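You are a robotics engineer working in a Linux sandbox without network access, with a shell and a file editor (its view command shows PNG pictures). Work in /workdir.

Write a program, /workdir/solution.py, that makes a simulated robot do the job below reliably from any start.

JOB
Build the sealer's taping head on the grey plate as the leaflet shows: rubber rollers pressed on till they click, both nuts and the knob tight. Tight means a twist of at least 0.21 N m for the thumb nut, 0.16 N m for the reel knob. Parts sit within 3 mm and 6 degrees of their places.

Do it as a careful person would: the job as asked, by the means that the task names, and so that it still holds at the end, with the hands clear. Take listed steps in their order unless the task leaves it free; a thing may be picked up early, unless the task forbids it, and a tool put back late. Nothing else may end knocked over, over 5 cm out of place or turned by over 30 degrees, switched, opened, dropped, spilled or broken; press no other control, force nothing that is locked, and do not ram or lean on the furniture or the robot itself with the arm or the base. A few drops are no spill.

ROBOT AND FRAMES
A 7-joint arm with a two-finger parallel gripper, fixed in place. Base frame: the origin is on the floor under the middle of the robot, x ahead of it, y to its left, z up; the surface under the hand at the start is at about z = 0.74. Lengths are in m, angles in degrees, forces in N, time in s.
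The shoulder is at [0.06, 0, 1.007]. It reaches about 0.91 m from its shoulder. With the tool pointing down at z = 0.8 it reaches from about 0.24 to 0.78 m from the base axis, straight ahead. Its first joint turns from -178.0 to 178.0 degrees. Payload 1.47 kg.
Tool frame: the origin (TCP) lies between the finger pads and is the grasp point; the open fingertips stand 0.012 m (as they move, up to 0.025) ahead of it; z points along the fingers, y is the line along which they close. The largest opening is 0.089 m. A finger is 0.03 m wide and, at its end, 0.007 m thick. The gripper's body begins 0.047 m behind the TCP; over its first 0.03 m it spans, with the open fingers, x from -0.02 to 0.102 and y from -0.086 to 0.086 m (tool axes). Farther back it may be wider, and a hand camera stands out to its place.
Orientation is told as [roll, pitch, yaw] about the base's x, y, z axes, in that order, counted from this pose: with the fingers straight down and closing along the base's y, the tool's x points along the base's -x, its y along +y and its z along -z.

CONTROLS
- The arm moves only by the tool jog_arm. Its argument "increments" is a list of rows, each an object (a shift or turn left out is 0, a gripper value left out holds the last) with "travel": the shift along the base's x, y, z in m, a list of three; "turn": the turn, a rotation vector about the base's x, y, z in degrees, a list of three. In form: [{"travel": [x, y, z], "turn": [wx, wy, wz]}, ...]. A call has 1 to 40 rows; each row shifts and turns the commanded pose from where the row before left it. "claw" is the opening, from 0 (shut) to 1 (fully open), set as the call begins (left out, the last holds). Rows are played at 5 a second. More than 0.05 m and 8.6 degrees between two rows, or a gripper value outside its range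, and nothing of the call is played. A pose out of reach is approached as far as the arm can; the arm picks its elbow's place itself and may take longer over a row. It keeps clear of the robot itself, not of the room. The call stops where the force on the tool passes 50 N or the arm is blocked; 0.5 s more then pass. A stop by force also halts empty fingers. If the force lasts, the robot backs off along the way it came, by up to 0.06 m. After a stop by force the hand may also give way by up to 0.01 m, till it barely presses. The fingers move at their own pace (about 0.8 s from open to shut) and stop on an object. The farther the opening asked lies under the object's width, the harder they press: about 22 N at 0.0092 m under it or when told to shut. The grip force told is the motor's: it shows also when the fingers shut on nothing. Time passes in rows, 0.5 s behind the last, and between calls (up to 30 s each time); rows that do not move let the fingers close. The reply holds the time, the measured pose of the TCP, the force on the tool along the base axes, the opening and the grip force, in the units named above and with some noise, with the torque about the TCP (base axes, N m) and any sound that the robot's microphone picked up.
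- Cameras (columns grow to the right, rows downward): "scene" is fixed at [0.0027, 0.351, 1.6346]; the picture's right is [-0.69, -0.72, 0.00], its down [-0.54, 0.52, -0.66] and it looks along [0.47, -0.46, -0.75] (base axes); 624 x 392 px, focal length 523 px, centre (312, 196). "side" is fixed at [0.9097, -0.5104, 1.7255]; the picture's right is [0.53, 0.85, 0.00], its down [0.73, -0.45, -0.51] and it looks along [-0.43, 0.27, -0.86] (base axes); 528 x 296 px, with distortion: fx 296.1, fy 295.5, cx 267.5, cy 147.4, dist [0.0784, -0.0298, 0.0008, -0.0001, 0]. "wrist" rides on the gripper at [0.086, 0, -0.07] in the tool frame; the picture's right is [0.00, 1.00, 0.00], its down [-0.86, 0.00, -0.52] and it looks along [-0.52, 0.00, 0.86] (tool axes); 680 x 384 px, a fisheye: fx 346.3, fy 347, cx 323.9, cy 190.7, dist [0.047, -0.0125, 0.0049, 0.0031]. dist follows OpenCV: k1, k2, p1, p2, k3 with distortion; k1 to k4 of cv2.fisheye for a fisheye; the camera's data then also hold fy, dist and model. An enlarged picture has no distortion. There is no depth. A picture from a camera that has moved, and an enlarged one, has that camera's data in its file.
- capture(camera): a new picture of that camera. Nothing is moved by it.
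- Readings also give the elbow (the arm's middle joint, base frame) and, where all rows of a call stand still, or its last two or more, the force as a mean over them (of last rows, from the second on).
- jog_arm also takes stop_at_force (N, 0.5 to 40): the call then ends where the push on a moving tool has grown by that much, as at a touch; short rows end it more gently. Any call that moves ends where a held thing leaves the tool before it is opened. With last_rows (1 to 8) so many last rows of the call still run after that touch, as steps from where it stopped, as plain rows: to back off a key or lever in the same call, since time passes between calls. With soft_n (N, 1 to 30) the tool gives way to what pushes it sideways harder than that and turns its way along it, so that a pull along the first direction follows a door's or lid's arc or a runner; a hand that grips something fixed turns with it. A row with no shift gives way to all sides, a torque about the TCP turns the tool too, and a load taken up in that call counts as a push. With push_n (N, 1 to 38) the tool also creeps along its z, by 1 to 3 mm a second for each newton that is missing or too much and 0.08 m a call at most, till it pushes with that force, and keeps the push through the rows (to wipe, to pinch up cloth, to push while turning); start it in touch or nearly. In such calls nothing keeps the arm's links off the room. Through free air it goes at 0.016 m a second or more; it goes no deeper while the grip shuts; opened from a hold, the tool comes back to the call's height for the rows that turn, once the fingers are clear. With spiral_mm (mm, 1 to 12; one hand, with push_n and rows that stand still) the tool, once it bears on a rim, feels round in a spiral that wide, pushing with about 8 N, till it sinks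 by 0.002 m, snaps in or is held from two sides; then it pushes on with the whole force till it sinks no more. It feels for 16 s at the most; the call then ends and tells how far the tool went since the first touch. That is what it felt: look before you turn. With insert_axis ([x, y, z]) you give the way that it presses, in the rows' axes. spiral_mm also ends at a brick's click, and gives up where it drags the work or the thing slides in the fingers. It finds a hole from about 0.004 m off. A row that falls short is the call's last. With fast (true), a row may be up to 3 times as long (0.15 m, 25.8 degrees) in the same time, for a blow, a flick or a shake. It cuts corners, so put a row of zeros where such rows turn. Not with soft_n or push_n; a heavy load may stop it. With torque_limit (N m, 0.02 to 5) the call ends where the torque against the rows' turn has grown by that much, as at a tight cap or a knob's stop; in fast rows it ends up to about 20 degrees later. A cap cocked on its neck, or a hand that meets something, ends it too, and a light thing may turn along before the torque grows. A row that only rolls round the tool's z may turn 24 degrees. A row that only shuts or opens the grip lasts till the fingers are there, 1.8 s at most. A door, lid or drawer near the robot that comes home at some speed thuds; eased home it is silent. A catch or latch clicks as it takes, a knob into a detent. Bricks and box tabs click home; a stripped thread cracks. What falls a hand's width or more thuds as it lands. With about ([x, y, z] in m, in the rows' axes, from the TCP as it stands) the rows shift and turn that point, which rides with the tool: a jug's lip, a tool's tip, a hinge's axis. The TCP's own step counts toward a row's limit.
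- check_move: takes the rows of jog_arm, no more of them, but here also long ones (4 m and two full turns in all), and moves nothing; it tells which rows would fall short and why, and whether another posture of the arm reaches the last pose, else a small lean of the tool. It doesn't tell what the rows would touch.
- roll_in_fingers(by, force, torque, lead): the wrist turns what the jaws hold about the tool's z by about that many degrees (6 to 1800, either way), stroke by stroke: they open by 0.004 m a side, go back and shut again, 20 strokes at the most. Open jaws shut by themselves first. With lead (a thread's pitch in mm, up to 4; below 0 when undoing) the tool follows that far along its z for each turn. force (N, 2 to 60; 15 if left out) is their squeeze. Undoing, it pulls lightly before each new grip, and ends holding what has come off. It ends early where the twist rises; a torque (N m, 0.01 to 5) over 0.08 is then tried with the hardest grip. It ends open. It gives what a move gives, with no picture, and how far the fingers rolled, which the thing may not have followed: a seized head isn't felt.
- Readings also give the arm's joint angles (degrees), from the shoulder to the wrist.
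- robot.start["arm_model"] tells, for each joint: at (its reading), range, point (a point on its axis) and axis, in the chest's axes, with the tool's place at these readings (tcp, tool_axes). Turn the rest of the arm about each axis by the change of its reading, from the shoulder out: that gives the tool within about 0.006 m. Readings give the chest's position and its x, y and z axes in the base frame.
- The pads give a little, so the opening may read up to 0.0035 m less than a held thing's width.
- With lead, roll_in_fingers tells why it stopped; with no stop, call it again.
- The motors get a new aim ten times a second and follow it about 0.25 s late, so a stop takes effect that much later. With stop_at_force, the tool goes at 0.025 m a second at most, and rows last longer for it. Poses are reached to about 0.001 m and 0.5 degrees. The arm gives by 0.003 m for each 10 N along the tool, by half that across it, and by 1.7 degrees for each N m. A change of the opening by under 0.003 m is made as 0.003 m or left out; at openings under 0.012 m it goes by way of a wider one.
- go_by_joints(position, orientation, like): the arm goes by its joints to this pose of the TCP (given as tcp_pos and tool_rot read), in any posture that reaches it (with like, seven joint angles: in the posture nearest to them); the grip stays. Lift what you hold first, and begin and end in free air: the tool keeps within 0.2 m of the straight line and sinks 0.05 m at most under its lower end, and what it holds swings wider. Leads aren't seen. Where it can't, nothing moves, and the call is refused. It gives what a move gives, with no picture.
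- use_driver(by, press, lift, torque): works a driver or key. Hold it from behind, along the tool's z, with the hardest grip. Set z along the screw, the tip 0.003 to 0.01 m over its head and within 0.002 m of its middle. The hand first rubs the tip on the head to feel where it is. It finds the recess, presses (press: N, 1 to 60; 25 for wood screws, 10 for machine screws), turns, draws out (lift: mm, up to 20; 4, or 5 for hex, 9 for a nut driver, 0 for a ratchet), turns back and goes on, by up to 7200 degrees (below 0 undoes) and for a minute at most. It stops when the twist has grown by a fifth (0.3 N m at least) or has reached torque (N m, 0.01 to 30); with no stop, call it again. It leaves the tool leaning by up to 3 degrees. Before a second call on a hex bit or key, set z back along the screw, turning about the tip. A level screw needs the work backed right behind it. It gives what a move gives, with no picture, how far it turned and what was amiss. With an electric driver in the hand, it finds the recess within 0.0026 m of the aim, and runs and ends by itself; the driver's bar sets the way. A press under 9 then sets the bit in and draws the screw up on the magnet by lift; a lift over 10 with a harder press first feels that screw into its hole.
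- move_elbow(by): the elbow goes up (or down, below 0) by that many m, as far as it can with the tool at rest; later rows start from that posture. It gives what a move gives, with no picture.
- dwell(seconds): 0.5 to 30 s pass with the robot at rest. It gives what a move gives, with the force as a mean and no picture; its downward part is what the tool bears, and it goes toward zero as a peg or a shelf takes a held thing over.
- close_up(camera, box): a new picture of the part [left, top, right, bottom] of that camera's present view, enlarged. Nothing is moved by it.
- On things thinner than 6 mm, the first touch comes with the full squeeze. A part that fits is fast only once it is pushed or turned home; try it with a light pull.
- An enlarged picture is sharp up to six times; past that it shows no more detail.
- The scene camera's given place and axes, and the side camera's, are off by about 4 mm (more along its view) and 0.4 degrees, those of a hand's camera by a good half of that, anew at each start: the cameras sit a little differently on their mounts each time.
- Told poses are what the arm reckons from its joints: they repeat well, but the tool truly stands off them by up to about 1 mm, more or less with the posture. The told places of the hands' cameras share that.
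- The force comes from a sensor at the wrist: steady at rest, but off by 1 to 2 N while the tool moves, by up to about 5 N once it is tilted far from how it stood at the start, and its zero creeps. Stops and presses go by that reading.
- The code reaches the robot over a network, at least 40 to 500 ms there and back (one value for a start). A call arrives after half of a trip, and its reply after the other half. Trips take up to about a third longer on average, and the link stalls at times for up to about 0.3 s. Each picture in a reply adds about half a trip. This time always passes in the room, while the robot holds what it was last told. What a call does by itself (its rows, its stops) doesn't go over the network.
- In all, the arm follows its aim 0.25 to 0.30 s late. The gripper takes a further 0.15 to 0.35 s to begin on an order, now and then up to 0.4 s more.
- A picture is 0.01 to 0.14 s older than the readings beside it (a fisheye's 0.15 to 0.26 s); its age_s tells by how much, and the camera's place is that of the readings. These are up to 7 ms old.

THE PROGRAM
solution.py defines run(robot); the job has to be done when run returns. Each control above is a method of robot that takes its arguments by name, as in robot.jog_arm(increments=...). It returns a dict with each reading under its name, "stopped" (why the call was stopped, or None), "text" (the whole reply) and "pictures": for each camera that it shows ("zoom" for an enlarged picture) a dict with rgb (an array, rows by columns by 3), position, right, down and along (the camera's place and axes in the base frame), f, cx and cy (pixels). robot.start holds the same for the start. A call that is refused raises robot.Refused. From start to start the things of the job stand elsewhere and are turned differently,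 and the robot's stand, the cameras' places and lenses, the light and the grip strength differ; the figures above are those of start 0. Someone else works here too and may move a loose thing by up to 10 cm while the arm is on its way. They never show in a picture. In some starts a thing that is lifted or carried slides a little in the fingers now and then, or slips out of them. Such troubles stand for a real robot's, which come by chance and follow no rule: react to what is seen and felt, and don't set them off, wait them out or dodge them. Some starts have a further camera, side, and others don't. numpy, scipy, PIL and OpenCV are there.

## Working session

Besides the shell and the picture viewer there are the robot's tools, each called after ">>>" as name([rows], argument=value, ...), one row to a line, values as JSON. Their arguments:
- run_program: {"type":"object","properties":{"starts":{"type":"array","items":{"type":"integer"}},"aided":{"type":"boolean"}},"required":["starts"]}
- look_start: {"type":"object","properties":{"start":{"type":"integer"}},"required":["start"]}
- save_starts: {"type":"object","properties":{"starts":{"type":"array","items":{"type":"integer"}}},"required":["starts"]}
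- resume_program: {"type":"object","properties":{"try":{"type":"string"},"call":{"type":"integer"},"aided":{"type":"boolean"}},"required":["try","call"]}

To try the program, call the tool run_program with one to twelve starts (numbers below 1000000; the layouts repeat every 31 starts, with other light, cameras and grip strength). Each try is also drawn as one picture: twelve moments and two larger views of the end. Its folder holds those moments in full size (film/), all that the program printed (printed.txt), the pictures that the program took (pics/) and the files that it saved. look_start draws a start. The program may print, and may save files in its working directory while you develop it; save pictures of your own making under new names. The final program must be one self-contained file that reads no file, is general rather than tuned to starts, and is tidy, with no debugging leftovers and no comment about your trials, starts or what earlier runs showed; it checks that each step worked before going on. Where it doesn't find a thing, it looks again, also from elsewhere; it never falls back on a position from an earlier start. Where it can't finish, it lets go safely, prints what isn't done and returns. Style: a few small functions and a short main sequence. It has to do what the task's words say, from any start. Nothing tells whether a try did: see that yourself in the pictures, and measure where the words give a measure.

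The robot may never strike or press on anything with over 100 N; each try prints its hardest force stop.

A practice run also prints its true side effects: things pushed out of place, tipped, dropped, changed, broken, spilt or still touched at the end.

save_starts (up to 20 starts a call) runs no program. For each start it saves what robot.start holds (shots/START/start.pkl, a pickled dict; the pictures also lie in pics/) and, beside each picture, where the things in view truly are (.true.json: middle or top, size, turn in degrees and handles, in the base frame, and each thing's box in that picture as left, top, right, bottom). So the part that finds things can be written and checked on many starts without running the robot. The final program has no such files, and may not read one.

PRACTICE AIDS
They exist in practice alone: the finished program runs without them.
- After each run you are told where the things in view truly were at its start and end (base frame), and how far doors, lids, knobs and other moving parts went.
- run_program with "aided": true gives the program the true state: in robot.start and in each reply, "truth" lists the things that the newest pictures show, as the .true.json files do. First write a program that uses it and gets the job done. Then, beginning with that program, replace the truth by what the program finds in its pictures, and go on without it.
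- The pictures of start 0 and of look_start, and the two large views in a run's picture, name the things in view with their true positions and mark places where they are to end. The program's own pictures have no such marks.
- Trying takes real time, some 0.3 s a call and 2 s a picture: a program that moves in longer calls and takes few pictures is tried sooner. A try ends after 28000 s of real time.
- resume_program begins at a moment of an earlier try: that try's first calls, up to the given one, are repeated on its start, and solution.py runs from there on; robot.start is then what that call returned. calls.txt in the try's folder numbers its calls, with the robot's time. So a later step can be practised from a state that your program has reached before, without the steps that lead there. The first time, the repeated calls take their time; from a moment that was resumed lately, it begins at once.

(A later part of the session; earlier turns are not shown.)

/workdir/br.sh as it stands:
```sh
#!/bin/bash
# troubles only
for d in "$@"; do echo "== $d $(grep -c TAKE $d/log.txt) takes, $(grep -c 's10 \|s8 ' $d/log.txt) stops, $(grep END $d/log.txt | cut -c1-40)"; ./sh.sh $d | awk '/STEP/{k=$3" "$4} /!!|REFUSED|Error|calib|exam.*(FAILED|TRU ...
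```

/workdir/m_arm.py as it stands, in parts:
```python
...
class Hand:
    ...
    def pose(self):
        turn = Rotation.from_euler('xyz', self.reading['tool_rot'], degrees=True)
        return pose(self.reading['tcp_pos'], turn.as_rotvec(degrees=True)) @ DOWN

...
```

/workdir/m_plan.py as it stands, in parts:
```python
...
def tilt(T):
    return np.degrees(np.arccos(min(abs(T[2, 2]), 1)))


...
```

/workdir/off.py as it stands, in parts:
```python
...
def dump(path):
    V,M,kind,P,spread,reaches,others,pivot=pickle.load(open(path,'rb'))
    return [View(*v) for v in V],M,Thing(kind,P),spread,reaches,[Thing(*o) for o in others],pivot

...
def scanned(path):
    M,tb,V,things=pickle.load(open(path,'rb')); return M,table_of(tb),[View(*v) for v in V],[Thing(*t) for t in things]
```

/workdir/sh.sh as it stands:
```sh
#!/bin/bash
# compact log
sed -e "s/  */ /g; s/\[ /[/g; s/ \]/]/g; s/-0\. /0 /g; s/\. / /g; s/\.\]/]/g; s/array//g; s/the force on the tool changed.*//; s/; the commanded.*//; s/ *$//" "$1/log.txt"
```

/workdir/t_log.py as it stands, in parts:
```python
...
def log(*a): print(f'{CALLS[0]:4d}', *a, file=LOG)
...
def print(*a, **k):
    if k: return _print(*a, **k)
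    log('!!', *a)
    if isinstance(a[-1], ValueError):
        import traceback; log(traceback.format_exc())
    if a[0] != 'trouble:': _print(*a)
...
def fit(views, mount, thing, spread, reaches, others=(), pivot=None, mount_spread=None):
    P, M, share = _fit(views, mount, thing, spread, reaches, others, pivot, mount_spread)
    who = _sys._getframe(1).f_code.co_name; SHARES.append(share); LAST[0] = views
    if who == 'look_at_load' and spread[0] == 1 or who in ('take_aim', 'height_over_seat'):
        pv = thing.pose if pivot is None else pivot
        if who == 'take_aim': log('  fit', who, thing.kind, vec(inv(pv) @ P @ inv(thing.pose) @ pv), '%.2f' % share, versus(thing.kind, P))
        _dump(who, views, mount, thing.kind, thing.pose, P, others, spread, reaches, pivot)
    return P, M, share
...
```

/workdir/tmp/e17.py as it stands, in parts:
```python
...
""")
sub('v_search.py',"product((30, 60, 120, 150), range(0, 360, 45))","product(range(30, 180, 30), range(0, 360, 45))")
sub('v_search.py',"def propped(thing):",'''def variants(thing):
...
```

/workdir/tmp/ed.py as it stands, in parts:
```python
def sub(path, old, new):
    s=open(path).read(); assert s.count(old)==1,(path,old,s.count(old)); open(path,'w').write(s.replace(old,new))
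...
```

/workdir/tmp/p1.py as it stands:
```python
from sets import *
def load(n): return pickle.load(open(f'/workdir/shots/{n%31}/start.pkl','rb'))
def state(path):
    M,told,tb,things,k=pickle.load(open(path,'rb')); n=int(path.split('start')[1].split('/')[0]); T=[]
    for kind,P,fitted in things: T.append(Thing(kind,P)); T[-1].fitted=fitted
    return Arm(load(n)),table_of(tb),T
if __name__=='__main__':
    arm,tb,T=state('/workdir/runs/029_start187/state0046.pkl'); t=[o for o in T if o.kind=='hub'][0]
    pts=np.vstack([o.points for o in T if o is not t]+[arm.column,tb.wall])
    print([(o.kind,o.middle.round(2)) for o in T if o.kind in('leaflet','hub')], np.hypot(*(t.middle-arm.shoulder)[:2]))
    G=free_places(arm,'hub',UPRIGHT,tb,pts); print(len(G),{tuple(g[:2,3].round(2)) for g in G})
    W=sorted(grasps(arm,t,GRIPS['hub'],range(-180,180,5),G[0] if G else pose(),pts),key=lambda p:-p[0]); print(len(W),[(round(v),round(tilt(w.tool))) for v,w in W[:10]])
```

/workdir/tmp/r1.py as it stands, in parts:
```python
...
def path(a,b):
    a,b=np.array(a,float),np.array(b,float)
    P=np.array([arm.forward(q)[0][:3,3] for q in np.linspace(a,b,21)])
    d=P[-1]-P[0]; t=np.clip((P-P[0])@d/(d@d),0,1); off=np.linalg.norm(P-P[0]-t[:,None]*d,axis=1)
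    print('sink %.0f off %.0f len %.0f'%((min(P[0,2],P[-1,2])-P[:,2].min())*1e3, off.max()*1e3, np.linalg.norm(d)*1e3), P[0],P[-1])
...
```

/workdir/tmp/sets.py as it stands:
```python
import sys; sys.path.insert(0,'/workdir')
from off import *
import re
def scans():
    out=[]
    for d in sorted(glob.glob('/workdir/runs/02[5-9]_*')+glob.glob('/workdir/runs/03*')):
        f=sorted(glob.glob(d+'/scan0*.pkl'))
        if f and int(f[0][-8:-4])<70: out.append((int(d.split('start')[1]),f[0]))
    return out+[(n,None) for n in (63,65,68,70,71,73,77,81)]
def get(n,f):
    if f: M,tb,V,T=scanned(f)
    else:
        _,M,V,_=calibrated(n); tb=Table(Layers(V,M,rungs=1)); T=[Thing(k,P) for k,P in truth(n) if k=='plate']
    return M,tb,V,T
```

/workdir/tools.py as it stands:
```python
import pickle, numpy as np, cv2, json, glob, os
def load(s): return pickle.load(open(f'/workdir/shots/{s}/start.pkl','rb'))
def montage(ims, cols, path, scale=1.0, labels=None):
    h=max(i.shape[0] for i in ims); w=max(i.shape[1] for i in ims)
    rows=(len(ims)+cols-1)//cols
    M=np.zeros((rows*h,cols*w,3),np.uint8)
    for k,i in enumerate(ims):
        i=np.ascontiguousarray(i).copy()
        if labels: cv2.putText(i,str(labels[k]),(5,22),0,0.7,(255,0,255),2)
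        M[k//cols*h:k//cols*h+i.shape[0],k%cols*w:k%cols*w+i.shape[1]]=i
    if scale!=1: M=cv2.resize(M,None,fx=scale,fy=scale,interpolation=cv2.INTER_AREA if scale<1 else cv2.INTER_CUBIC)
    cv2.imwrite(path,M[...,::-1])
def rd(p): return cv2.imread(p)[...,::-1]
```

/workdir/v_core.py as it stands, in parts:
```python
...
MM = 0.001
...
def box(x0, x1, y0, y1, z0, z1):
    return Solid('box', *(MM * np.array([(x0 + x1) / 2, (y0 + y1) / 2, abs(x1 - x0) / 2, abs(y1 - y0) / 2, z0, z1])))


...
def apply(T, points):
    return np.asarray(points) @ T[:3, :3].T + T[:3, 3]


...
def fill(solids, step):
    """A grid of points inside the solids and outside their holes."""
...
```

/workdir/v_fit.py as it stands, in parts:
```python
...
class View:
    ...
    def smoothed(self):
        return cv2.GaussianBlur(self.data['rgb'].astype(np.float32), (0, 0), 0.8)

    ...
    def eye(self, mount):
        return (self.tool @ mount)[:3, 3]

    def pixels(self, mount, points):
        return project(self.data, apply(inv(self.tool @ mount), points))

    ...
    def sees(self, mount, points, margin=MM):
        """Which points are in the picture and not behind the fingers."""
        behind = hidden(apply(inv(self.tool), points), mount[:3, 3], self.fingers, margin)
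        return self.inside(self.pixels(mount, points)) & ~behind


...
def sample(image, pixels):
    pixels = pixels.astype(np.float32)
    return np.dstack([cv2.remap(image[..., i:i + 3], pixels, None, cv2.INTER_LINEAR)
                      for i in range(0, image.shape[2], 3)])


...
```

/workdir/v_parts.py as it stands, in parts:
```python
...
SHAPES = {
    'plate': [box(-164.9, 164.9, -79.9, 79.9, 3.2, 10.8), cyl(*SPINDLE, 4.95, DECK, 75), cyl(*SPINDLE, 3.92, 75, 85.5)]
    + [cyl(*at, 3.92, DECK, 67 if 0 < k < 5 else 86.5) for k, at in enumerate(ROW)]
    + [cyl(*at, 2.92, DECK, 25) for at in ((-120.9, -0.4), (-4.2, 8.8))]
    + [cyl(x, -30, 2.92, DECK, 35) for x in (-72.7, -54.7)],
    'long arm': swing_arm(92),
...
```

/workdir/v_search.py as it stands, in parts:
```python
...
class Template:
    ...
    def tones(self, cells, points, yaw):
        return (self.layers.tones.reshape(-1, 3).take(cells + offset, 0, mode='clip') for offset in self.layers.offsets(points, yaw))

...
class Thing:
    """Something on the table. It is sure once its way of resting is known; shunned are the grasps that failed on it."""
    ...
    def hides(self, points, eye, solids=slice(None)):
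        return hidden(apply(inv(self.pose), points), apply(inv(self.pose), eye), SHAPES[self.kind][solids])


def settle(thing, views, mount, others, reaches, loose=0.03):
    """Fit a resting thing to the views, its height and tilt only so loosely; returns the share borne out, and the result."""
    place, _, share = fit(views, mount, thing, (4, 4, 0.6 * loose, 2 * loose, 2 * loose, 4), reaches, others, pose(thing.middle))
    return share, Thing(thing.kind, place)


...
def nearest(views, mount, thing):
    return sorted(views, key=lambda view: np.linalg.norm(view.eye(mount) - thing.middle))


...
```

```bash
cd /workdir; ./br.sh runs/037_start* | cut -c1-170; grep -h 'roll' runs/037_start*/log.txt | grep -v roller | grep 'N m' | cut -c1-190 | head -30
```

```text
== runs/037_start250 21 takes, 7 stops,  610 END wall 2547
 58 calib [3.3 1.6 0 -0.4 -0.3 -0] mount [1.6 1.5 -1.8 -0.2 0 -0.1] 0.62>0.63 <>
 163 !! stopped in row 7: the held thing left the tool <spacer clock>
 182 TAKE spacer [673.2 123.8 748] tilt 0/90 >15/90 awk58 [11 43 0 90 0 47 -4] <spacer clock>
 193 !! stopped in row 5: the held thing left the tool <spacer clock>
 610 !! the taping head is built <knob clock>
== runs/037_start255 21 takes, 11 stops,  754 END wall 3096
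 46 calib [0.9 2 0 0 -0.2 -0.4] mount [1.8 -2.4 -1.4 -0.3 0.1 0.2] 0.59>0.59 <>
 315 exam red roller FAILED [452.4 442 756.4] [0 0 0] [0 0 0] best 0.74 last 0.42 <red roller>
 336 TAKE red roller [453.4 440.7 756.9] tilt 42/90 >60/0 awk34 [61 67 0 48 -27 98 11] <red roller>
 462 conf brush [0.1 -0.9 -0] [0 0 1.9] 0.61 multi 0.61 TRUE [-14.9 -3.2 0.1] tilt 0/0 <brush clock>
 465 conf brush [0.5 0.2 -0] [0 0 -0] 0.60 multi 0.60 TRUE [-15.4 -3.4 0.1] tilt 0/0 <brush clock>
 482 conf brush [1.1 3.3 0] [0 0 -0] 0.75 TRUE [-15 -8.3 0] tilt 0/0 <brush clock>
 485 conf brush [-0.3 -0.6 0] [0 0 0] 0.66 TRUE [-14.8 -7.7 0] tilt 0/0 <brush clock>
 654 seat brush -0.0 0.73 TRUE [13.1 12.2 -0.2] tilt 0/0 <brush clock>
 754 !! the taping head is built <knob clock>
== runs/037_start257 22 takes, 7 stops,  590 END wall 2557
 46 calib [-0.1 -4.7 0 0 0.1 -0.2] mount [-3.2 -0.8 2.4 -0.3 -0.1 0.2] 0.59>0.59 <>
 370 conf red roller [0 0 0] [0 0 -0] 0.00 multi 0.17 TRUE [9.5 -49.8 -0.1] tilt 0/0 <red roller>
 389 !! the red roller is not where it was <red roller>
 590 !! the taping head is built <knob clock>
== runs/037_start259 24 takes, 6 stops,  714 END wall 2852
 58 calib [1.7 -2.7 0 -0.1 0 -0] mount [0.4 3.1 4.1 0 -0.2 -0.1] 0.56>0.56 <>
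 268 conf spacer [0 0 0] [0 0 -0] 0.02 multi 0.08 TRUE [7 -23 -21] tilt 90/0 <spacer clock>
 280 !! the spacer is not where it was <spacer clock>
 714 !! the taping head is built <knob clock>
== runs/037_start261 18 takes, 11 stops,  525 END wall 2642
 58 calib [0.9 1.5 0.1 0.1 0.2 -0.2] mount [0.4 -0.1 7 0.1 0.2 0.2] 0.62>0.62 <>
 525 !! the taping head is built <knob clock>
== runs/037_start263 21 takes, 4 stops,  613 END wall 2831
 46 calib [1 -3.6 0 -0.5 0 -0.3] mount [0.3 -2.4 0.2 0 0.2 0.3] 0.51>0.51 <>
 613 !! the taping head is built <knob clock>
== runs/037_start265 20 takes, 7 stops,  570 END wall 2686
 58 calib [-0.4 -1 0 -0.3 0 -0.2] mount [-0.2 0.1 -2 0 -0.1 0.1] 0.57>0.57 <>
 570 !! the taping head is built <knob clock>
== runs/037_start267 19 takes, 6 stops,  560 END wall 2415
 46 calib [-1.9 -2.9 0 0.1 0.1 -0.5] mount [2.8 -0.8 -2.5 -0.1 -0.2 0.3] 0.48>0.48 <>
 309 conf red roller [-0.3 -1.6 0] [0 0 1.2] 0.82 TRUE [0.9 3.4 0] tilt 90/90 <red roller>
 560 !! the taping head is built <knob clock>
 329     roll  F [-0.4 -0.8 -1.4] z 100.5 w 42.1 g 0 it turns too hard, or the strokes slip, at about 0.28 N m  209.0
 360     roll  F [-0.6 -0.2 -1.8] z 100.8 w 42.1 g 0 it turns too hard, or the strokes slip, at about 0.29 N m  286.0
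 331     roll  F [ 0.2  0.4 -0.4] z 100.2 w 41.6 g 0 it turns too hard, or the strokes slip, at about 0.28 N m  208.0
 441     roll  F [-0.2 -0.1 -0.4] z 100.8 w 41.5 g 0 it turns too hard, or the strokes slip, at about 0.28 N m  219.0
 467     roll  F [ 0.  -0.3 -0.9] z 100.9 w 41.5 g 0 it turns too hard, or the strokes slip, at about 0.30 N m  208.0
 248     roll  F [ 0.1  0.2 -0.1] z 100.2 w 41.6 g 0 it turns too hard, or the strokes slip, at about 0.31 N m  218.0
 244     roll  F [ 0.  -0.7 -0.1] z 103.1 w 42.1 g 0 it turns too hard, or the strokes slip, at about 0.31 N m  266.0
```

```bash
cd /workdir; ./sh.sh runs/037_start255 | grep -n 'brush' | cut -c1-230; ./sh.sh runs/037_start255 | awk '$1>=455 && $1<=500' | cut -c1-200; ls runs/037_start255/ | grep -i brush
```

```text
4: 46 locate brush [(1.56, ([368.9, 681.8, 764.2]), 0), (0.93, ([356.4, 664.9, 764.2]), 0), (0.82, ([359 , 677.8, 756]), 78)] TRUE [-14.8 -4.1 0] tilt 0/0
147: 458 STEP brush clock 1272 wall 2122 cpu 220
148: 458 TAKE brush [368.9 681.8 764.2] tilt 15/0 >15/0 [69 63 0 52 -14 57 61]
149: 462 conf brush [0.1 -0.9 -0] [0 0 1.9] 0.61 multi 0.61 TRUE [-14.9 -3.2 0.1] tilt 0/0
150: 465 conf brush [0.5 0.2 -0] [0 0 -0] 0.60 multi 0.60 TRUE [-15.4 -3.4 0.1] tilt 0/0
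152: 474 load brush [-0.1 0.4 0 0 -0.1 -0.1] 0.44 0.45 TRUE [-13.5 -5.6 0.9] tilt 0/0
154: 478 STEP brush clock 1316 wall 2168 cpu 226
155: 478 TAKE brush [536.1 428.5 764.2] tilt 0/0 >0/0 [42 43 0 84 0 52 -168]
156: 482 conf brush [1.1 3.3 0] [0 0 -0] 0.75 TRUE [-15 -8.3 0] tilt 0/0
157: 485 conf brush [-0.3 -0.6 0] [0 0 0] 0.66 TRUE [-14.8 -7.7 0] tilt 0/0
159: 495 load brush [-0.2 0.3 0 0 0 0] 0.58 0.62 TRUE [11 12.7 -0.4] tilt 0/0
162: 520 load brush [-0.1 0 0 0 -0.1 0] 0.57 0.55 TRUE [11.7 12.7 -0.5] tilt 0/0
165: 525 load brush [0.1 0 0 -0.1 -0.6 0] 0.56 0.58 TRUE [11.9 13.1 -0.4] tilt 1/1
168: 553 load brush [0 0 0 0 -0.5 0] 0.62 0.59 TRUE [11.4 13.5 -0.1] tilt 0/1
171: 558 load brush [0 0 0.1 0 -0.3 0] 0.62 0.52 TRUE [11.5 13.9 0.1] tilt 0/0
174: 584 load brush [-0.1 0 0 0 -0.1 0] 0.61 0.70 TRUE [11.8 13.9 0.8] tilt 0/0
177: 589 load brush [0 0 0 0 0 0] 0.61 0.68 TRUE [11.8 13.2 0.4] tilt 0/0
180: 617 load brush [-0.1 0 0 0 0 0] 0.62 0.66 TRUE [11.8 14 1.1] tilt 1/0
183: 622 load brush [0 0 0 0 -0.1 0] 0.60 0.61 TRUE [12.2 13.9 0.1] tilt 0/1
186: 648 load brush [0 0 0 0 0 -0] 0.61 0.68 TRUE [11.4 13.6 0.3] tilt 0/0
188: 654 seat brush -0.0 0.73 TRUE [13.1 12.2 -0.2] tilt 0/0
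 456 jog_ s36 F [-1.1 0 2.7] z 93.8 w 14.1 g 0 row 22:
 458 seat black roller -0.6 0.95
 458 STEP brush clock 1272 wall 2122 cpu 220
 458 TAKE brush [368.9 681.8 764.2] tilt 15/0 >15/0 [69 63 0 52 -14 57 61]
 462 conf brush [0.1 -0.9 -0] [0 0 1.9] 0.61 multi 0.61 TRUE [-14.9 -3.2 0.1] tilt 0/0
 465 conf brush [0.5 0.2 -0] [0 0 -0] 0.60 multi 0.60 TRUE [-15.4 -3.4 0.1] tilt 0/0
 468 jog_ shut F [-0.2 0.8 0.7] z 49.6 w 33.9 g 24
 474 load brush [-0.1 0.4 0 0 -0.1 -0.1] 0.44 0.45 TRUE [-13.5 -5.6 0.9] tilt 0/0
 476 jog_ s4 F [-0.2 0.4 1] z 49.7 w 33.9 g 23 row 10:
 478 STEP brush clock 1316 wall 2168 cpu 226
 478 TAKE brush [536.1 428.5 764.2] tilt 0/0 >0/0 [42 43 0 84 0 52 -168]
 482 conf brush [1.1 3.3 0] [0 0 -0] 0.75 TRUE [-15 -8.3 0] tilt 0/0
 485 conf brush [-0.3 -0.6 0] [0 0 0] 0.66 TRUE [-14.8 -7.7 0] tilt 0/0
 488 jog_ shut F [0.3 0.7 1] z 50.0 w 33.9 g 24
 495 load brush [-0.2 0.3 0 0 0 0] 0.58 0.62 TRUE [11 12.7 -0.4] tilt 0/0
 495 fit take_aim plate [0.3 -0.2 0 0 0 0] 0.36
f0462_confirm_brush.jpg
f0462_confirm_brush.pkl
f0465_confirm_brush.jpg
f0465_confirm_brush.pkl
f0474_load_brush.jpg
f0474_look_at_load_brush.jpg
f0474_look_at_load_brush.pkl
f0482_confirm_brush.jpg
f0482_confirm_brush.pkl
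f0485_confirm_brush.jpg
f0485_confirm_brush.pkl
f0495_load_brush.jpg
f0495_look_at_load_brush.jpg
f0495_look_at_load_brush.pkl
f0520_load_brush.jpg
f0520_look_at_load_brush.jpg
f0520_look_at_load_brush.pkl
f0525_load_brush.jpg
f0525_look_at_load_brush.jpg
f0525_look_at_load_brush.pkl
f0553_load_brush.jpg
f0553_look_at_load_brush.jpg
f0553_look_at_load_brush.pkl
f0558_load_brush.jpg
f0558_look_at_load_brush.jpg
f0558_look_at_load_brush.pkl
f0584_load_brush.jpg
f0584_look_at_load_brush.jpg
f0584_look_at_load_brush.pkl
f0589_load_brush.jpg
f0589_look_at_load_brush.jpg
f0589_look_at_load_brush.pkl
f0617_load_brush.jpg
f0617_look_at_load_brush.jpg
f0617_look_at_load_brush.pkl
f0622_load_brush.jpg
f0622_look_at_load_brush.jpg
f0622_look_at_load_brush.pkl
f0648_load_brush.jpg
f0648_look_at_load_brush.jpg
f0648_look_at_load_brush.pkl
f0654_height_over_seat_brush.jpg
f0654_height_over_seat_brush.pkl
```

```bash
cd /workdir/runs/037_start255; python3 -c "
import cv2, numpy as np
ims=[cv2.resize(cv2.imread(f),(480,480)) for f in ['f0462_confirm_brush.jpg','f0465_confirm_brush.jpg','f0482_confirm_brush.jpg','f0485_confirm_brush.jpg','f0495_load_brush.jpg','f0654_height_over_seat_brush.jpg']]
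cv2.imwrite('/workdir/tmp/m.png', np.vstack([np.hstack(ims[:3]),np.hstack(ims[3:])]))"; cd /workdir; ./sh.sh runs/037_start255 | awk '$1>=495 && $1<=656' | cut -c1-130 | grep -v load
```

```text
 495 fit take_aim plate [0.3 -0.2 0 0 0 0] 0.36
 514 locate plate [(1.44, ([443.9, 258.8, 749.6]), 0), (1.1, ([465.8, 237.4, 749.6]), 0), (1.03, ([478.6, 224.9, 749.6]), 0)]
 520 fit take_aim plate [0 -1.1 0 0 0 -0] 0.33
 522 jog_ s10 F [0 0.2 0.1] z 84.8 w 33.9 g 24 row 4:
 525 fit take_aim plate [0.3 -1.4 0 0 0 -0] 0.31
 546 locate plate [(1.48, ([443.6, 259.3, 749.6]), 0), (1.12, ([465.6, 237.8, 749.6]), 0), (1.02, ([478.7, 224.9, 749.6]), 0)]
 553 fit take_aim plate [-0.7 -1.4 0 0 0 -0] 0.36
 555 jog_ s10 F [-0.2 1 0.7] z 85.8 w 33.9 g 24 row 4:
 558 fit take_aim plate [0.2 -0.1 0 0 0 -0] 0.31
 578 locate plate [(1.44, ([442.9, 259.4, 749.6]), 0), (1.06, ([466.3, 236.5, 749.6]), 0), (1.04, ([431.6, 264.5, 749.6]), 0)]
 584 fit take_aim plate [-0.3 -0.9 0 0 0 -0] 0.38
 586 jog_ s10 F [-0.1 1.2 0.9] z 85.8 w 33.9 g 24 row 4:
 589 fit take_aim plate [-1 -0.2 0 0 0 -0] 0.35 TRUE [3.2 -1 -0.9] tilt 0/0
 610 locate plate [(1.47, ([443.2, 259.6, 749.6]), 0), (1.12, ([466.3, 237.1, 749.6]), 0), (1.02, ([475.9, 227.7, 749.6]), 0)]
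 617 fit take_aim plate [-0.5 -1 0 0 0 -0] 0.39
 619 jog_ s10 F [-0.2 1.1 1.1] z 85.8 w 33.9 g 24 row 4:
 622 fit take_aim plate [-0.3 -0.7 0 0 0 -0] 0.32
 642 locate plate [(1.51, ([443.2, 259.9, 749.6]), 0), (1.12, ([466.2, 237.4, 749.6]), 0), (1.01, ([478.7, 225.2, 749.6]), 0)]
 648 fit take_aim plate [-0.1 -1.1 0 0 0 -0] 0.35
 654 seat brush -0.0 0.73 TRUE [13.1 12.2 -0.2] tilt 0/0
 654 STEP hub clock 1626 wall 2584 cpu 279
 654 TAKE hub [724.9 157.2 758.2] tilt 0/0 >0/0 [13 53 0 63 0 64 -6]
```

View /workdir/tmp/m.png

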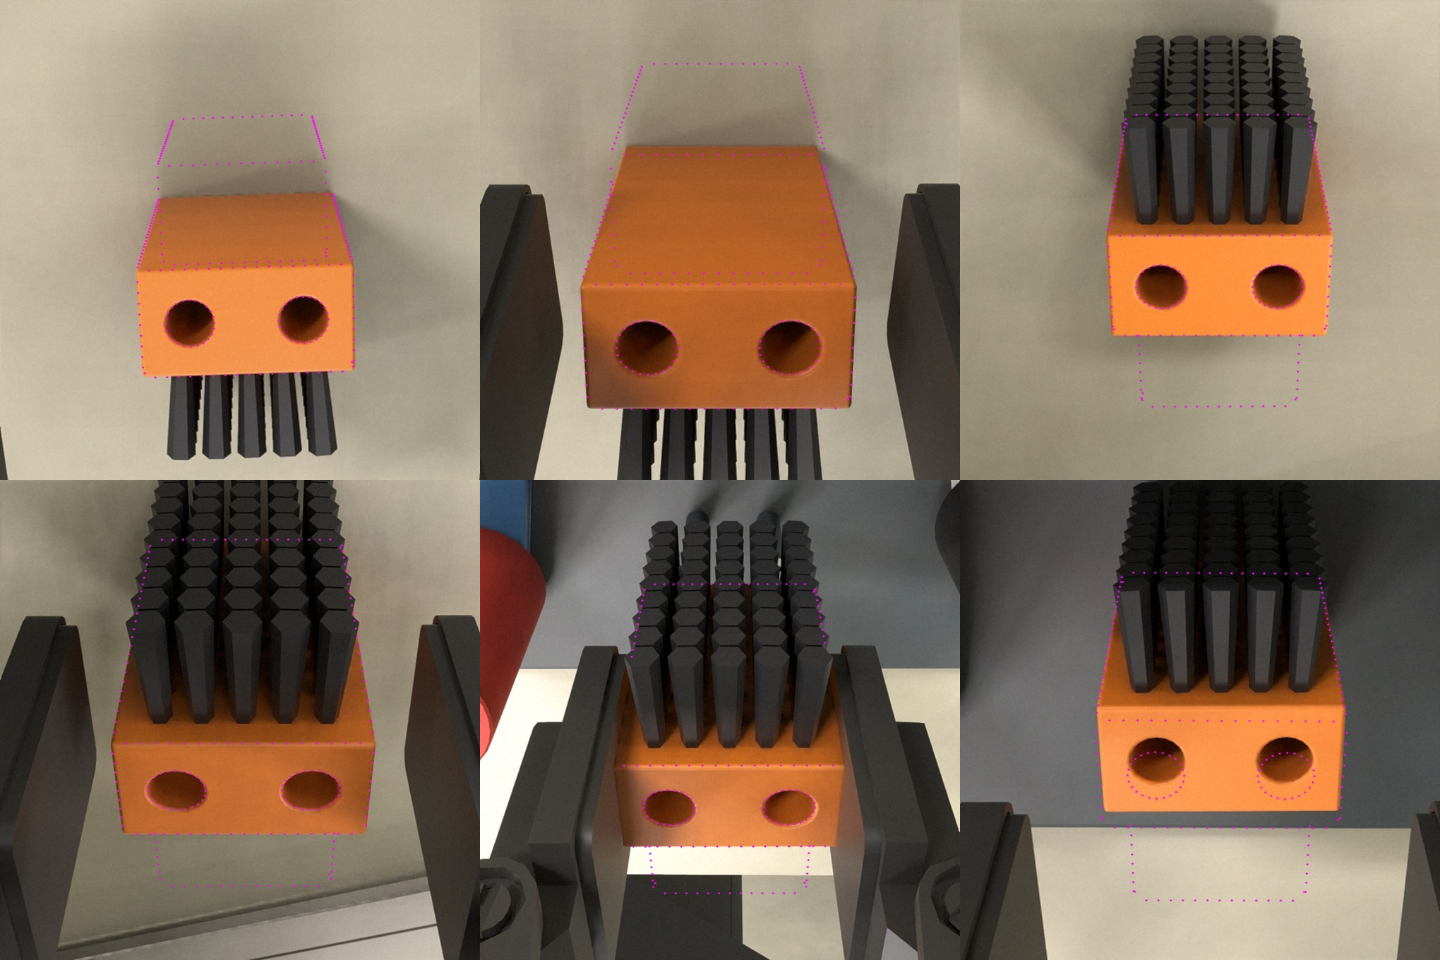

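```bash
cd /workdir; cat tmp/x1.py | head -30; ls runs/*/f*_confirm_brush.pkl | wc -l; ls runs/*/f*_examine_brush.pkl | wc -l; nproc
```

```text
from p1 import *
from multiprocessing import Pool
import time
def work(f):
    views,mount,thing,_,_,others,_=dump(f); t0=time.time()
    class B(Bench):
        def __init__(s): s.things=others; s.hand=type('H',(),{'mount':mount})
        def from_two_sides(s,t): return views
    n=len(S); ok=B().examine(thing)
    out=f'{f[18:45]} {ok} {S[-1]:.2f} {(thing.middle/MM).round()} {thing.pose[:3,2]} t{time.time()-t0:.0f}'
    if ok and len(sys.argv)>2:
        d=os.path.dirname(f); arm,tb,_=state(sorted(glob.glob(d+'/state0*.pkl'))[0]); pts=np.vstack([o.points for o in others]+[arm.column,tb.wall])
        w=plan_regrasp(arm,thing,tb,pts,[]); out+=' NONE' if not w else f' w{w.grip.width/MM:.0f} {tilt(w.tool):.0f} > {tilt(w.goal):.0f}'
        out+=' near %.1f'%(cKDTree(pts).query(thing.points)[0].min()/MM)
    return out
import off; S=[]; _s=off.settle
def st(*a,**k): r=_s(*a,**k); S.append(r[0]); return r
off.settle=st
print('\n'.join(Pool(2).map(work,sorted(sum((glob.glob('/workdir/runs/'+p) for p in sys.argv[1].split(',')),[])),1)))
175
11
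2
```

```bash
cd /workdir; cat tmp/p1.py; cat off.py | head -20; cat > tmp/b1.py <<'E'
from p1 import *
from multiprocessing import Pool
def work(f):
    try: views,mount,thing,_,reaches,others,_=dump(f)
    except Exception as e: return None
    s,found=settle(thing,views,mount,others,(6,4,2.5,1.5))
    flip=Thing('brush',found.pose@pose(turn=(0,0,180)))
    s2,f2=settle(flip,views,mount,others,(3,2,1.5))
    s1,f1=settle(found,views,mount,others,(3,2,1.5))
    def dark(t):
        p=apply(t.pose,fill([box(-10,10,-24,-14,36,44)],.002)); v=views[0]; p=p[v.sees(mount,p)]
        return np.median(sample(tones(v.smoothed(),(0,0)),v.pixels(mount,p[None]))[0,:,0]) if len(p) else np.nan
    return f'{f[14:36]} tilt {tilt(found.pose):.0f} {s1:.2f} {s2:.2f} d{s1-s2:+.2f}  dark {dark(found):.2f} {dark(flip):.2f}'
R=[r for r in Pool(2).map(work,sorted(glob.glob('/workdir/runs/*/f*_confirm_brush.pkl')),1) if r]
print(len(R)); print('\n'.join(sorted(R,key=lambda r:float(r.split(' d')[1][:5]))[:40]))
E
cd tmp; time python3 b1.py
```

```text
from sets import *
def load(n): return pickle.load(open(f'/workdir/shots/{n%31}/start.pkl','rb'))
def state(path):
    M,told,tb,things,k=pickle.load(open(path,'rb')); n=int(path.split('start')[1].split('/')[0]); T=[]
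    for kind,P,fitted in things: T.append(Thing(kind,P)); T[-1].fitted=fitted
    return Arm(load(n)),table_of(tb),T
if __name__=='__main__':
    arm,tb,T=state('/workdir/runs/029_start187/state0046.pkl'); t=[o for o in T if o.kind=='hub'][0]
    pts=np.vstack([o.points for o in T if o is not t]+[arm.column,tb.wall])
    print([(o.kind,o.middle.round(2)) for o in T if o.kind in('leaflet','hub')], np.hypot(*(t.middle-arm.shoulder)[:2]))
    G=free_places(arm,'hub',UPRIGHT,tb,pts); print(len(G),{tuple(g[:2,3].round(2)) for g in G})
    W=sorted(grasps(arm,t,GRIPS['hub'],range(-180,180,5),G[0] if G else pose(),pts),key=lambda p:-p[0]); print(len(W),[(round(v),round(tilt(w.tool))) for v,w in W[:10]])
from tools import *
exec(''.join(open(f'/workdir/{n}.py').read() for n in ['v_core','v_parts','v_fit','v_find','v_search','m_arm','m_plan','m_bench','m_act']))
np.set_printoptions(precision=2,suppress=True,linewidth=200)
def vec(T): return np.r_[T[:3,3]/MM,rotation_of(T)]
def pic(path):
    d=json.load(open(path+'.json')); d['rgb']=np.ascontiguousarray(rd(path+'.png')); return d
def draw(v,mount,things,step=.0015):
    im=v.data['rgb'].copy()
    for S,P in things:
        tc=inv(v.tool@mount)@P
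        p,_=edges(S,inv(tc)[:3,3],step); p=p[~hidden(apply(mount@tc,p),mount[:3,3],v.fingers,.0007)]
        for u in project(v.data,apply(tc,p)):
            if v.inside(u): cv2.circle(im,(int(u[0]*8),int(u[1]*8)),7,(255,0,255),-1,cv2.LINE_AA,3)
    return im
def survey(n):
    M,L=pickle.load(open(glob.glob(f'/workdir/runs/*_start{n}/log.pkl')[-1],'rb')); return M,[View(*l) for l in L]
def ortho(views,M,z,lo,hi,res):
    x,y=np.meshgrid(np.arange(lo[0],hi[0],res),np.arange(hi[1],lo[1],-res)); P=np.dstack([x,y,x*0+z])
    out=np.zeros((*x.shape,3),np.uint8); best=np.full(x.shape,1e9)
    for v in views:
175
037_start255/f0465_con tilt 0 0.60 0.97 d-0.37  dark -0.54 -0.82
037_start255/f0462_con tilt 0 0.61 0.91 d-0.30  dark -0.53 -0.79
027_start172/f0590_con tilt 88 0.56 0.78 d-0.22  dark -0.90 -0.88
027_start172/f0593_con tilt 90 0.54 0.72 d-0.18  dark -0.68 -0.74
033_start223/f0658_con tilt 0 0.67 0.79 d-0.11  dark -1.12 -0.20
028_start200/f0766_con tilt 0 0.64 0.74 d-0.10  dark -1.32 -0.04
025_start130/f0364_con tilt 0 0.62 0.72 d-0.09  dark -1.37 -0.37
027_start174/f0715_con tilt 0 0.68 0.77 d-0.09  dark -1.29 -0.05
027_start174/f0764_con tilt 0 0.71 0.81 d-0.09  dark -1.45 0.01
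025_start130/f0379_con tilt 0 0.66 0.74 d-0.08  dark -1.58 -0.10
037_start265/f0445_con tilt 0 0.67 0.76 d-0.08  dark -1.33 0.02
027_start163/f0980_con tilt 14 0.68 0.75 d-0.07  dark -1.46 0.02
027_start172/f0609_con tilt 0 0.72 0.79 d-0.07  dark -1.48 -0.08
027_start174/f0767_con tilt 0 0.64 0.71 d-0.07  dark -1.52 -0.15
033_start223/f0655_con tilt 0 0.70 0.77 d-0.07  dark -1.48 0.04
033_start234/f1229_con tilt 0 0.65 0.71 d-0.07  dark -1.44 0.10
026_start141/f0120_con tilt 0 0.75 0.81 d-0.06  dark -1.13 0.08
028_start200/f0763_con tilt 0 0.69 0.76 d-0.06  dark -1.32 0.02
028_start205/f1206_con tilt 0 0.70 0.75 d-0.06  dark -1.34 -0.02
033_start234/f1111_con tilt 0 0.67 0.73 d-0.06  dark -1.23 -0.26
017_start0/f0386_confi tilt 0 0.69 0.74 d-0.05  dark -1.12 -0.32
027_start172/f0500_con tilt 0 0.74 0.79 d-0.05  dark -1.47 0.05
027_start172/f0503_con tilt 0 0.68 0.73 d-0.05  dark -1.27 -0.19
027_start172/f0612_con tilt 0 0.67 0.72 d-0.05  dark -1.60 0.11
028_start205/f1209_con tilt 0 0.68 0.73 d-0.05  dark -1.50 -0.21
033_start234/f1226_con tilt 0 0.68 0.73 d-0.05  dark -1.39 0.02
037_start255/f0485_con tilt 0 0.66 0.71 d-0.05  dark -0.10 -1.21
037_start267/f0412_con tilt 0 0.72 0.76 d-0.05  dark -1.33 -0.01
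017_start0/f0383_confi tilt 0 0.74 0.78 d-0.04  dark -1.31 -0.18
025_start124/f0370_con tilt 0 0.71 0.75 d-0.04  dark -1.29 0.00
027_start174/f0718_con tilt 0 0.67 0.71 d-0.04  dark -1.34 -0.32
028_start205/f1171_con tilt 0 0.71 0.76 d-0.04  dark -1.31 -0.02
028_start205/f1174_con tilt 0 0.69 0.73 d-0.04  dark -1.50 -0.10
033_start223/f0718_con tilt 0 0.71 0.75 d-0.04  dark -1.65 -0.01
033_start234/f1108_con tilt 0 0.74 0.78 d-0.04  dark -1.48 0.05
033_start234/f1133_con tilt 0 0.69 0.72 d-0.04  dark -1.41 0.02
033_start234/f1136_con tilt 0 0.66 0.69 d-0.04  dark -1.39 0.08
037_start265/f0422_con tilt 0 0.68 0.73 d-0.04  dark -1.24 -0.42
037_start265/f0448_con tilt 0 0.69 0.73 d-0.04  dark -1.34 0.00
025_start124/f0373_con tilt 0 0.67 0.70 d-0.03  dark -0.97 -0.23
real	0m33.531s
user	1m3.082s
sys	0m0.780s
```

```bash
cd /workdir; cat tmp/ed.py; cat tmp/sets.py | head -40; cat > tmp/b1.py <<'E'
from p1 import *
from multiprocessing import Pool
def bristles_seen(brush, views, mount):
    body, bristles = (apply(brush.pose, fill([solid], 3 * MM)) for solid in SHAPES['brush'][:2])
    votes = []
    for view in views:
        light, dark = (np.log(sample(view.data['rgb'], view.pixels(mount, points)[None])[0].mean(1) + 12) for points in (body, bristles))
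        shown = view.sees(mount, bristles) & ~brush.hides(bristles, view.eye(mount), slice(1))
        votes.append(shown * np.clip(np.percentile(light, 80) - dark - 0.45, -0.3, 0.3))
    return np.mean(votes)
def work(f):
    try: views,mount,thing,_,reaches,others,_=dump(f)
    except Exception as e: return None
    s,found=settle(thing,views,mount,others,(6,4,2.5,1.5))
    flip=Thing('brush',found.pose@pose(turn=(0,0,180)))
    a,b=(bristles_seen(t,views,mount) for t in (found,flip))
    return f'{f[14:36]} tilt {tilt(found.pose):.0f} {s:.2f} d{a-b:+.2f}  {a:.2f} {b:.2f}'
R=[r for r in Pool(2).map(work,sorted(glob.glob('/workdir/runs/*/f*_confirm_brush.pkl')+glob.glob('/workdir/runs/*/f*_examine_brush.pkl')),1) if r]
print(len(R)); print('\n'.join(sorted(R,key=lambda r:float(r.split(' d')[1][:5]))[:26]))
E
cd tmp; time python3 b1.py
```

```text
def sub(path, old, new):
    s=open(path).read(); assert s.count(old)==1,(path,old,s.count(old)); open(path,'w').write(s.replace(old,new))
def cut(path, start, end, new):
    s=open(path).read(); i=s.index(start); j=s.index(end,i) if end else len(s); open(path,'w').write(s[:i]+new+s[j:])
import sys; sys.path.insert(0,'/workdir')
from off import *
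import re
def scans():
    out=[]
    for d in sorted(glob.glob('/workdir/runs/02[5-9]_*')+glob.glob('/workdir/runs/03*')):
        f=sorted(glob.glob(d+'/scan0*.pkl'))
        if f and int(f[0][-8:-4])<70: out.append((int(d.split('start')[1]),f[0]))
    return out+[(n,None) for n in (63,65,68,70,71,73,77,81)]
def get(n,f):
    if f: M,tb,V,T=scanned(f)
    else:
        _,M,V,_=calibrated(n); tb=Table(Layers(V,M,rungs=1)); T=[Thing(k,P) for k,P in truth(n) if k=='plate']
    return M,tb,V,T
186
037_start255/f0482_con tilt 0 0.75 d-0.37  -0.08 0.29
037_start255/f0465_con tilt 0 0.60 d-0.34  -0.30 0.04
037_start255/f0462_con tilt 0 0.61 d-0.30  -0.19 0.11
037_start255/f0485_con tilt 0 0.66 d-0.25  -0.04 0.22
033_start230/f0650_con tilt 11 0.91 d-0.12  0.05 0.17
027_start172/f0593_con tilt 90 0.54 d-0.10  -0.10 0.00
028_start202/f0660_con tilt 0 0.92 d-0.10  0.06 0.16
026_start138/f0070_con tilt 0 0.92 d-0.08  0.07 0.15
028_start187/f0627_con tilt 0 0.90 d-0.07  0.07 0.14
033_start235/f0573_con tilt 0 0.94 d-0.06  0.06 0.12
027_start172/f0590_con tilt 88 0.55 d-0.04  -0.04 0.00
033_start235/f0608_con tilt 90 0.89 d-0.04  0.00 0.04
027_start156/f2803_con tilt 0 0.22 d-0.03  -0.03 -0.01
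033_start230/f0646_exa tilt 0 0.42 d-0.01  0.11 0.12
037_start265/f0422_con tilt 0 0.69 d-0.01  -0.03 -0.03
033_start223/f0658_con tilt 0 0.62 d+0.01  -0.01 -0.01
026_start141/f0123_con tilt 0 0.64 d+0.04  0.01 -0.04
033_start234/f1111_con tilt 0 0.69 d+0.04  0.02 -0.02
025_start130/f0364_con tilt 0 0.62 d+0.05  0.03 -0.02
033_start235/f0661_con tilt 0 0.66 d+0.05  0.01 -0.04
026_start140/f0089_con tilt 0 0.90 d+0.06  0.07 0.01
028_start202/f0640_con tilt 90 0.90 d+0.06  0.20 0.14
033_start226/f0681_con tilt 0 0.91 d+0.06  0.07 0.00
027_start169/f1075_con tilt 0 0.92 d+0.08  0.06 -0.02
033_start225/f0568_con tilt 0 0.89 d+0.08  0.07 -0.01
026_start132/f0130_con tilt 0 0.69 d+0.09  0.05 -0.04
real	0m14.904s
user	0m28.315s
sys	0m0.478s
```

```bash
cd /workdir/tmp; sed -i 's/\[None\])\[0\].mean(1) + 12)/[None])[0, :, 0] + 12)/; s/dark - 0.45, -0.3, 0.3/dark - 1, -0.3, 0.3/' b1.py; time python3 b1.py
```

```text
186
037_start255/f0462_con tilt 0 0.61 d-0.39  -0.30 0.09
037_start255/f0465_con tilt 0 0.60 d-0.34  -0.30 0.04
027_start172/f0593_con tilt 90 0.54 d-0.24  -0.24 0.00
037_start255/f0485_con tilt 0 0.66 d-0.20  -0.04 0.16
027_start172/f0590_con tilt 88 0.55 d-0.18  -0.18 0.00
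033_start223/f0658_con tilt 0 0.62 d-0.15  -0.17 -0.01
033_start235/f0634_con tilt 90 0.93 d-0.15  0.02 0.17
028_start200/f0743_con tilt 90 0.91 d-0.14  0.01 0.15
027_start172/f0500_con tilt 0 0.75 d-0.12  -0.16 -0.05
037_start265/f0422_con tilt 0 0.69 d-0.10  -0.12 -0.03
027_start172/f0503_con tilt 0 0.69 d-0.09  -0.12 -0.02
033_start234/f1111_con tilt 0 0.69 d-0.09  -0.12 -0.03
017_start0/f0383_confi tilt 0 0.75 d-0.05  -0.13 -0.08
025_start130/f0364_con tilt 0 0.62 d-0.05  -0.07 -0.02
026_start139/f0089_con tilt 0 0.73 d-0.05  -0.14 -0.09
026_start141/f0123_con tilt 0 0.64 d-0.04  -0.08 -0.04
027_start163/f0983_con tilt 14 0.71 d-0.04  -0.08 -0.03
033_start235/f0661_con tilt 0 0.66 d-0.03  -0.07 -0.04
026_start132/f0130_con tilt 0 0.69 d+0.00  -0.04 -0.04
027_start174/f0767_con tilt 0 0.64 d+0.00  -0.04 -0.04
037_start265/f0448_con tilt 0 0.69 d+0.00  -0.03 -0.04
027_start172/f0609_con tilt 0 0.70 d+0.01  -0.05 -0.07
033_start234/f1136_con tilt 0 0.64 d+0.02  -0.01 -0.04
027_start172/f0521_con tilt 0 0.70 d+0.04  -0.00 -0.04
028_start201/f0457_con tilt 0 0.65 d+0.04  0.01 -0.03
028_start200/f0766_con tilt 0 0.63 d+0.05  0.01 -0.03/workdir/tmp/b1.py:7: RuntimeWarning: divide by zero encountered in log
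  light, dark = (np.log(sample(view.data['rgb'], view.pixels(mount, points)[None])[0, :, 0] + 12) for points in (body, bristles))
/workdir/tmp/b1.py:7: RuntimeWarning: divide by zero encountered in log
  light, dark = (np.log(sample(view.data['rgb'], view.pixels(mount, points)[None])[0, :, 0] + 12) for points in (body, bristles))

real	0m14.781s
user	0m28.269s
sys	0m0.435s
```

```bash
cd /workdir/tmp; sed -i 's/\[None\])\[0, :, 0\] + 12)/[None])[0, :, 0] + 12.0)/; s/np.percentile(light, 80)/light.max()/' b1.py; python3 b1.py | head -18
```

```text
186
037_start255/f0462_con tilt 0 0.61 d-0.39  -0.30 0.09
037_start255/f0482_con tilt 0 0.75 d-0.36  -0.08 0.28
037_start255/f0465_con tilt 0 0.60 d-0.34  -0.30 0.04
037_start255/f0485_con tilt 0 0.66 d-0.32  -0.04 0.28
027_start172/f0593_con tilt 90 0.54 d+0.11  0.11 0.00
033_start230/f0653_con tilt 11 0.90 d+0.11  0.02 -0.09
028_start202/f0640_con tilt 90 0.90 d+0.14  0.16 0.02
028_start187/f0630_con tilt 0 0.91 d+0.15  0.01 -0.14
028_start164/f0888_con tilt 90 0.92 d+0.16  0.14 -0.02
033_start230/f0646_exa tilt 0 0.42 d+0.16  0.09 -0.06
033_start235/f0611_con tilt 90 0.96 d+0.16  0.00 -0.16
033_start230/f0650_con tilt 11 0.91 d+0.17  0.05 -0.12
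027_start156/f2803_con tilt 0 0.22 d+0.18  -0.04 -0.22
027_start156/f2806_con tilt 0 0.89 d+0.19  0.02 -0.17
028_start187/f0627_con tilt 0 0.90 d+0.19  0.06 -0.13
027_start172/f0590_con tilt 88 0.55 d+0.21  0.21 0.00
033_start235/f0608_con tilt 90 0.89 d+0.22  0.00 -0.22
```

```bash
cd /workdir; python3 - <<'E'
import sys; sys.path.insert(0,'tmp')
from ed import *
sub('v_search.py','''def settle(thing, views, mount, others, reaches, loose=0.03):
    """Fit a resting thing to the views, its height and tilt only so loosely; returns the share borne out, and the result."""
    place, _, share = fit(views, mount, thing, (4, 4, 0.6 * loose, 2 * loose, 2 * loose, 4), reaches, others, pose(thing.middle))
    return share, Thing(thing.kind, place)
''','''def bristles_seen(brush, views, mount):
    """How well the views bear out the side that a brush's bristles are on: they are far darker than its orange body."""
    body, bristles = (apply(brush.pose, fill([solid], 3 * MM)) for solid in SHAPES['brush'][:2])
    votes = []
    for view in views:
        light, dark = (np.log(sample(view.data['rgb'], view.pixels(mount, points)[None])[0, :, 0] + 12.0) for points in (body, bristles))
        shown = view.sees(mount, bristles) & ~brush.hides(bristles, view.eye(mount), slice(1))
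        votes.append(shown * np.clip(light.max() - dark - 1, -0.3, 0.3))
    return np.mean(votes)


def settle(thing, views, mount, others, reaches, loose=0.03):
    """Fit a resting thing to the views, its height and tilt only so loosely; returns the share borne out, and the result."""
    place, _, share = fit(views, mount, thing, (4, 4, 0.6 * loose, 2 * loose, 2 * loose, 4), reaches, others, pose(thing.middle))
    found, turned = Thing(thing.kind, place), Thing(thing.kind, place @ pose(turn=(0, 0, 180)))
    backwards = thing.kind == 'brush' and bristles_seen(turned, views, mount) > bristles_seen(found, views, mount) + 0.08
    return share, turned if backwards else found
''')
E
grep -n "def scanned" -A6 off.py; cat > tmp/b2.py <<'E'
from p1 import *
from multiprocessing import Pool
def work(d):
    try:
        M,tb,V,_=scanned(sorted(glob.glob(d+'/scan0*.pkl'))[0]); st=sorted(glob.glob(d+'/state0*.pkl'))[0]
        M,told,_,things,k=pickle.load(open(st,'rb'))
    except Exception as e: return None
    B=[Thing(k,P) for k,P,_ in things if k=='brush']
    if not B or int(st[-8:-4])>110: return None
    b=B[0]; views=nearest(V,M,b)[:3]; a,c=(bristles_seen(t,views,M) for t in (b,Thing('brush',b.pose@pose(turn=(0,0,180)))))
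    return f'{d[14:]} d{a-c:+.2f} {a:.2f} {c:.2f}'
R=[r for r in Pool(2).map(work,sorted(glob.glob('/workdir/runs/02[5-9]*')+glob.glob('/workdir/runs/03*')),1) if r]
print(len(R)); print('\n'.join(sorted(R,key=lambda r:float(r.split(' d')[1][:5]))[:10]))
E
cd tmp; python3 b2.py
```

```text
52:def scanned(path):
53-    M,tb,V,things=pickle.load(open(path,'rb')); return M,table_of(tb),[View(*v) for v in V],[Thing(*t) for t in things]
54
037_start255 d-0.26 -0.09 0.17
035_start201 d-0.02 0.13 0.15
025_start131 d+0.23 0.16 -0.07
030_start224 d+0.25 0.16 -0.09
033_start235 d+0.27 0.08 -0.20
029_start142 d+0.28 0.06 -0.22
025_start128 d+0.29 0.11 -0.18
030_start221 d+0.29 0.11 -0.18
027_start174 d+0.33 0.19 -0.14
025_start129 d+0.34 0.06 -0.28
```

```bash
cd /workdir; ls runs/037_start255 | grep -v '^f0\|^state\|^scan'; python3 - <<'E'
import glob,re,collections
aims=collections.defaultdict(list)
for d in sorted(glob.glob('runs/030*')+glob.glob('runs/033*')+glob.glob('runs/037*')):
    cur=None;n=0
    for l in open(d+'/log.txt'):
        m=re.match(r'\s*\d+ STEP (.*) clock',l)
        if m:
            if cur and n: aims[cur].append((n,d[5:]))
            cur=m[1];n=0
        if 'fit take_aim' in l: n+=1
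    if cur and n: aims[cur].append((n,d[5:]))
for k,v in aims.items(): print(k,len(v),collections.Counter(n for n,_ in v).most_common(),[d for n,d in v if n>2])
E
```

```text
calls.txt
film
film.png
log.txt
pics
printed.txt
solution.py
long arm 24 [(1, 24)] []
short arm 24 [(1, 24)] []
knurled roller 24 [(1, 24)] []
guide roller 24 [(1, 24)] []
spacer 48 [(1, 48)] []
cover 25 [(1, 25)] []
nut 47 [(1, 43), (2, 4)] []
red roller 23 [(1, 21), (2, 2)] []
black roller 23 [(1, 22), (2, 1)] []
brush 23 [(1, 19), (2, 3), (10, 1)] ['037_start255']
hub 23 [(1, 23)] []
tape 23 [(1, 23)] []
knob 23 [(1, 22), (3, 1)] ['030_start229']
```

```bash
cd /workdir; for d in runs/030* runs/033* runs/037*; do echo -n "$(basename $d):$(grep -c snap $d/log.txt) "; done; echo; grep -h snap runs/037*/log.txt | cut -c1-150 | head -8; grep -h 'seat.*roller' runs/030*/log.txt runs/033*/log.txt runs/037*/log.txt | grep 'red\|black' | awk '{printf "%s ", $5}'; echo; grep -h ' roll ' runs/037*/log.txt | sed 's/.*g 0 //' | sed 's/[0-9.]* *$//' | sort | uniq -c
```

```text
030_start217:2 030_start219:0 030_start220:1 030_start221:1 030_start222:0 030_start224:0 030_start227:1 030_start229:0 033_start223:2 033_start225:1 033_start226:2 033_start228:1 033_start230:1 033_start232:1 033_start234:1 033_start235:2 037_start250:0 037_start255:0 037_start257:2 037_start259:1 037_start261:1 037_start263:1 037_start265:1 037_start267:2 
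 413     jog_ s36 F [-0.4 -0.1  1.6] z 94.8 w 14.1 g 0 row 21:  snap 
 472     jog_ s36 F [-2.1 -0.6  3.3] z 94.6 w 14.1 g 0 row 23:  snap 
 590     jog_ s36 F [-0.5 -0.3  1. ] z 94.9 w 13.9 g 0 row 22:  snap 
 347     jog_ s36 F [-2.2  0.4  3.5] z 94.6 w 13.7 g 0 row 21:  snap 
 442     jog_ s36 F [-1.8  1.6  2.5] z 94.4 w 14.0 g 0 row 23:  snap 
 353     jog_ s36 F [-1.  -0.7  1.1] z 94.6 w 13.7 g 0 row 21:  snap 
 351     jog_ s36 F [-12.6  -4.2  27.9] z 93.6 w 13.9 g 1  snap 
 406     jog_ s36 F [-1.7 -1.9  4.2] z 93.8 w 13.9 g 0 row 23:  snap 
0.4 0.1 -0.4 -0.7 0.7 -0.4 -0.5 -0.5 -0.2 -0.5 0.6 0.1 -0.1 -0.2 -0.2 0.0 0.3 -0.7 0.4 0.1 -0.2 -0.3 -0.1 -0.7 -0.1 0.2 0.2 -0.4 0.2 -0.2 -0.2 -0.3 -0.6 -0.6 -0.1 0.1 0.0 0.3 0.4 -0.7 -0.0 -0.4 0.5 -1.2 0.6 0.3 
     50   
      3 it turns too hard, or the strokes slip, at about 0.28 N m  
      1 it turns too hard, or the strokes slip, at about 0.29 N m  
      1 it turns too hard, or the strokes slip, at about 0.30 N m  
      2 it turns too hard, or the strokes slip, at about 0.31 N m  
     17 the twist at the wrist rose to the torque asked for  
```

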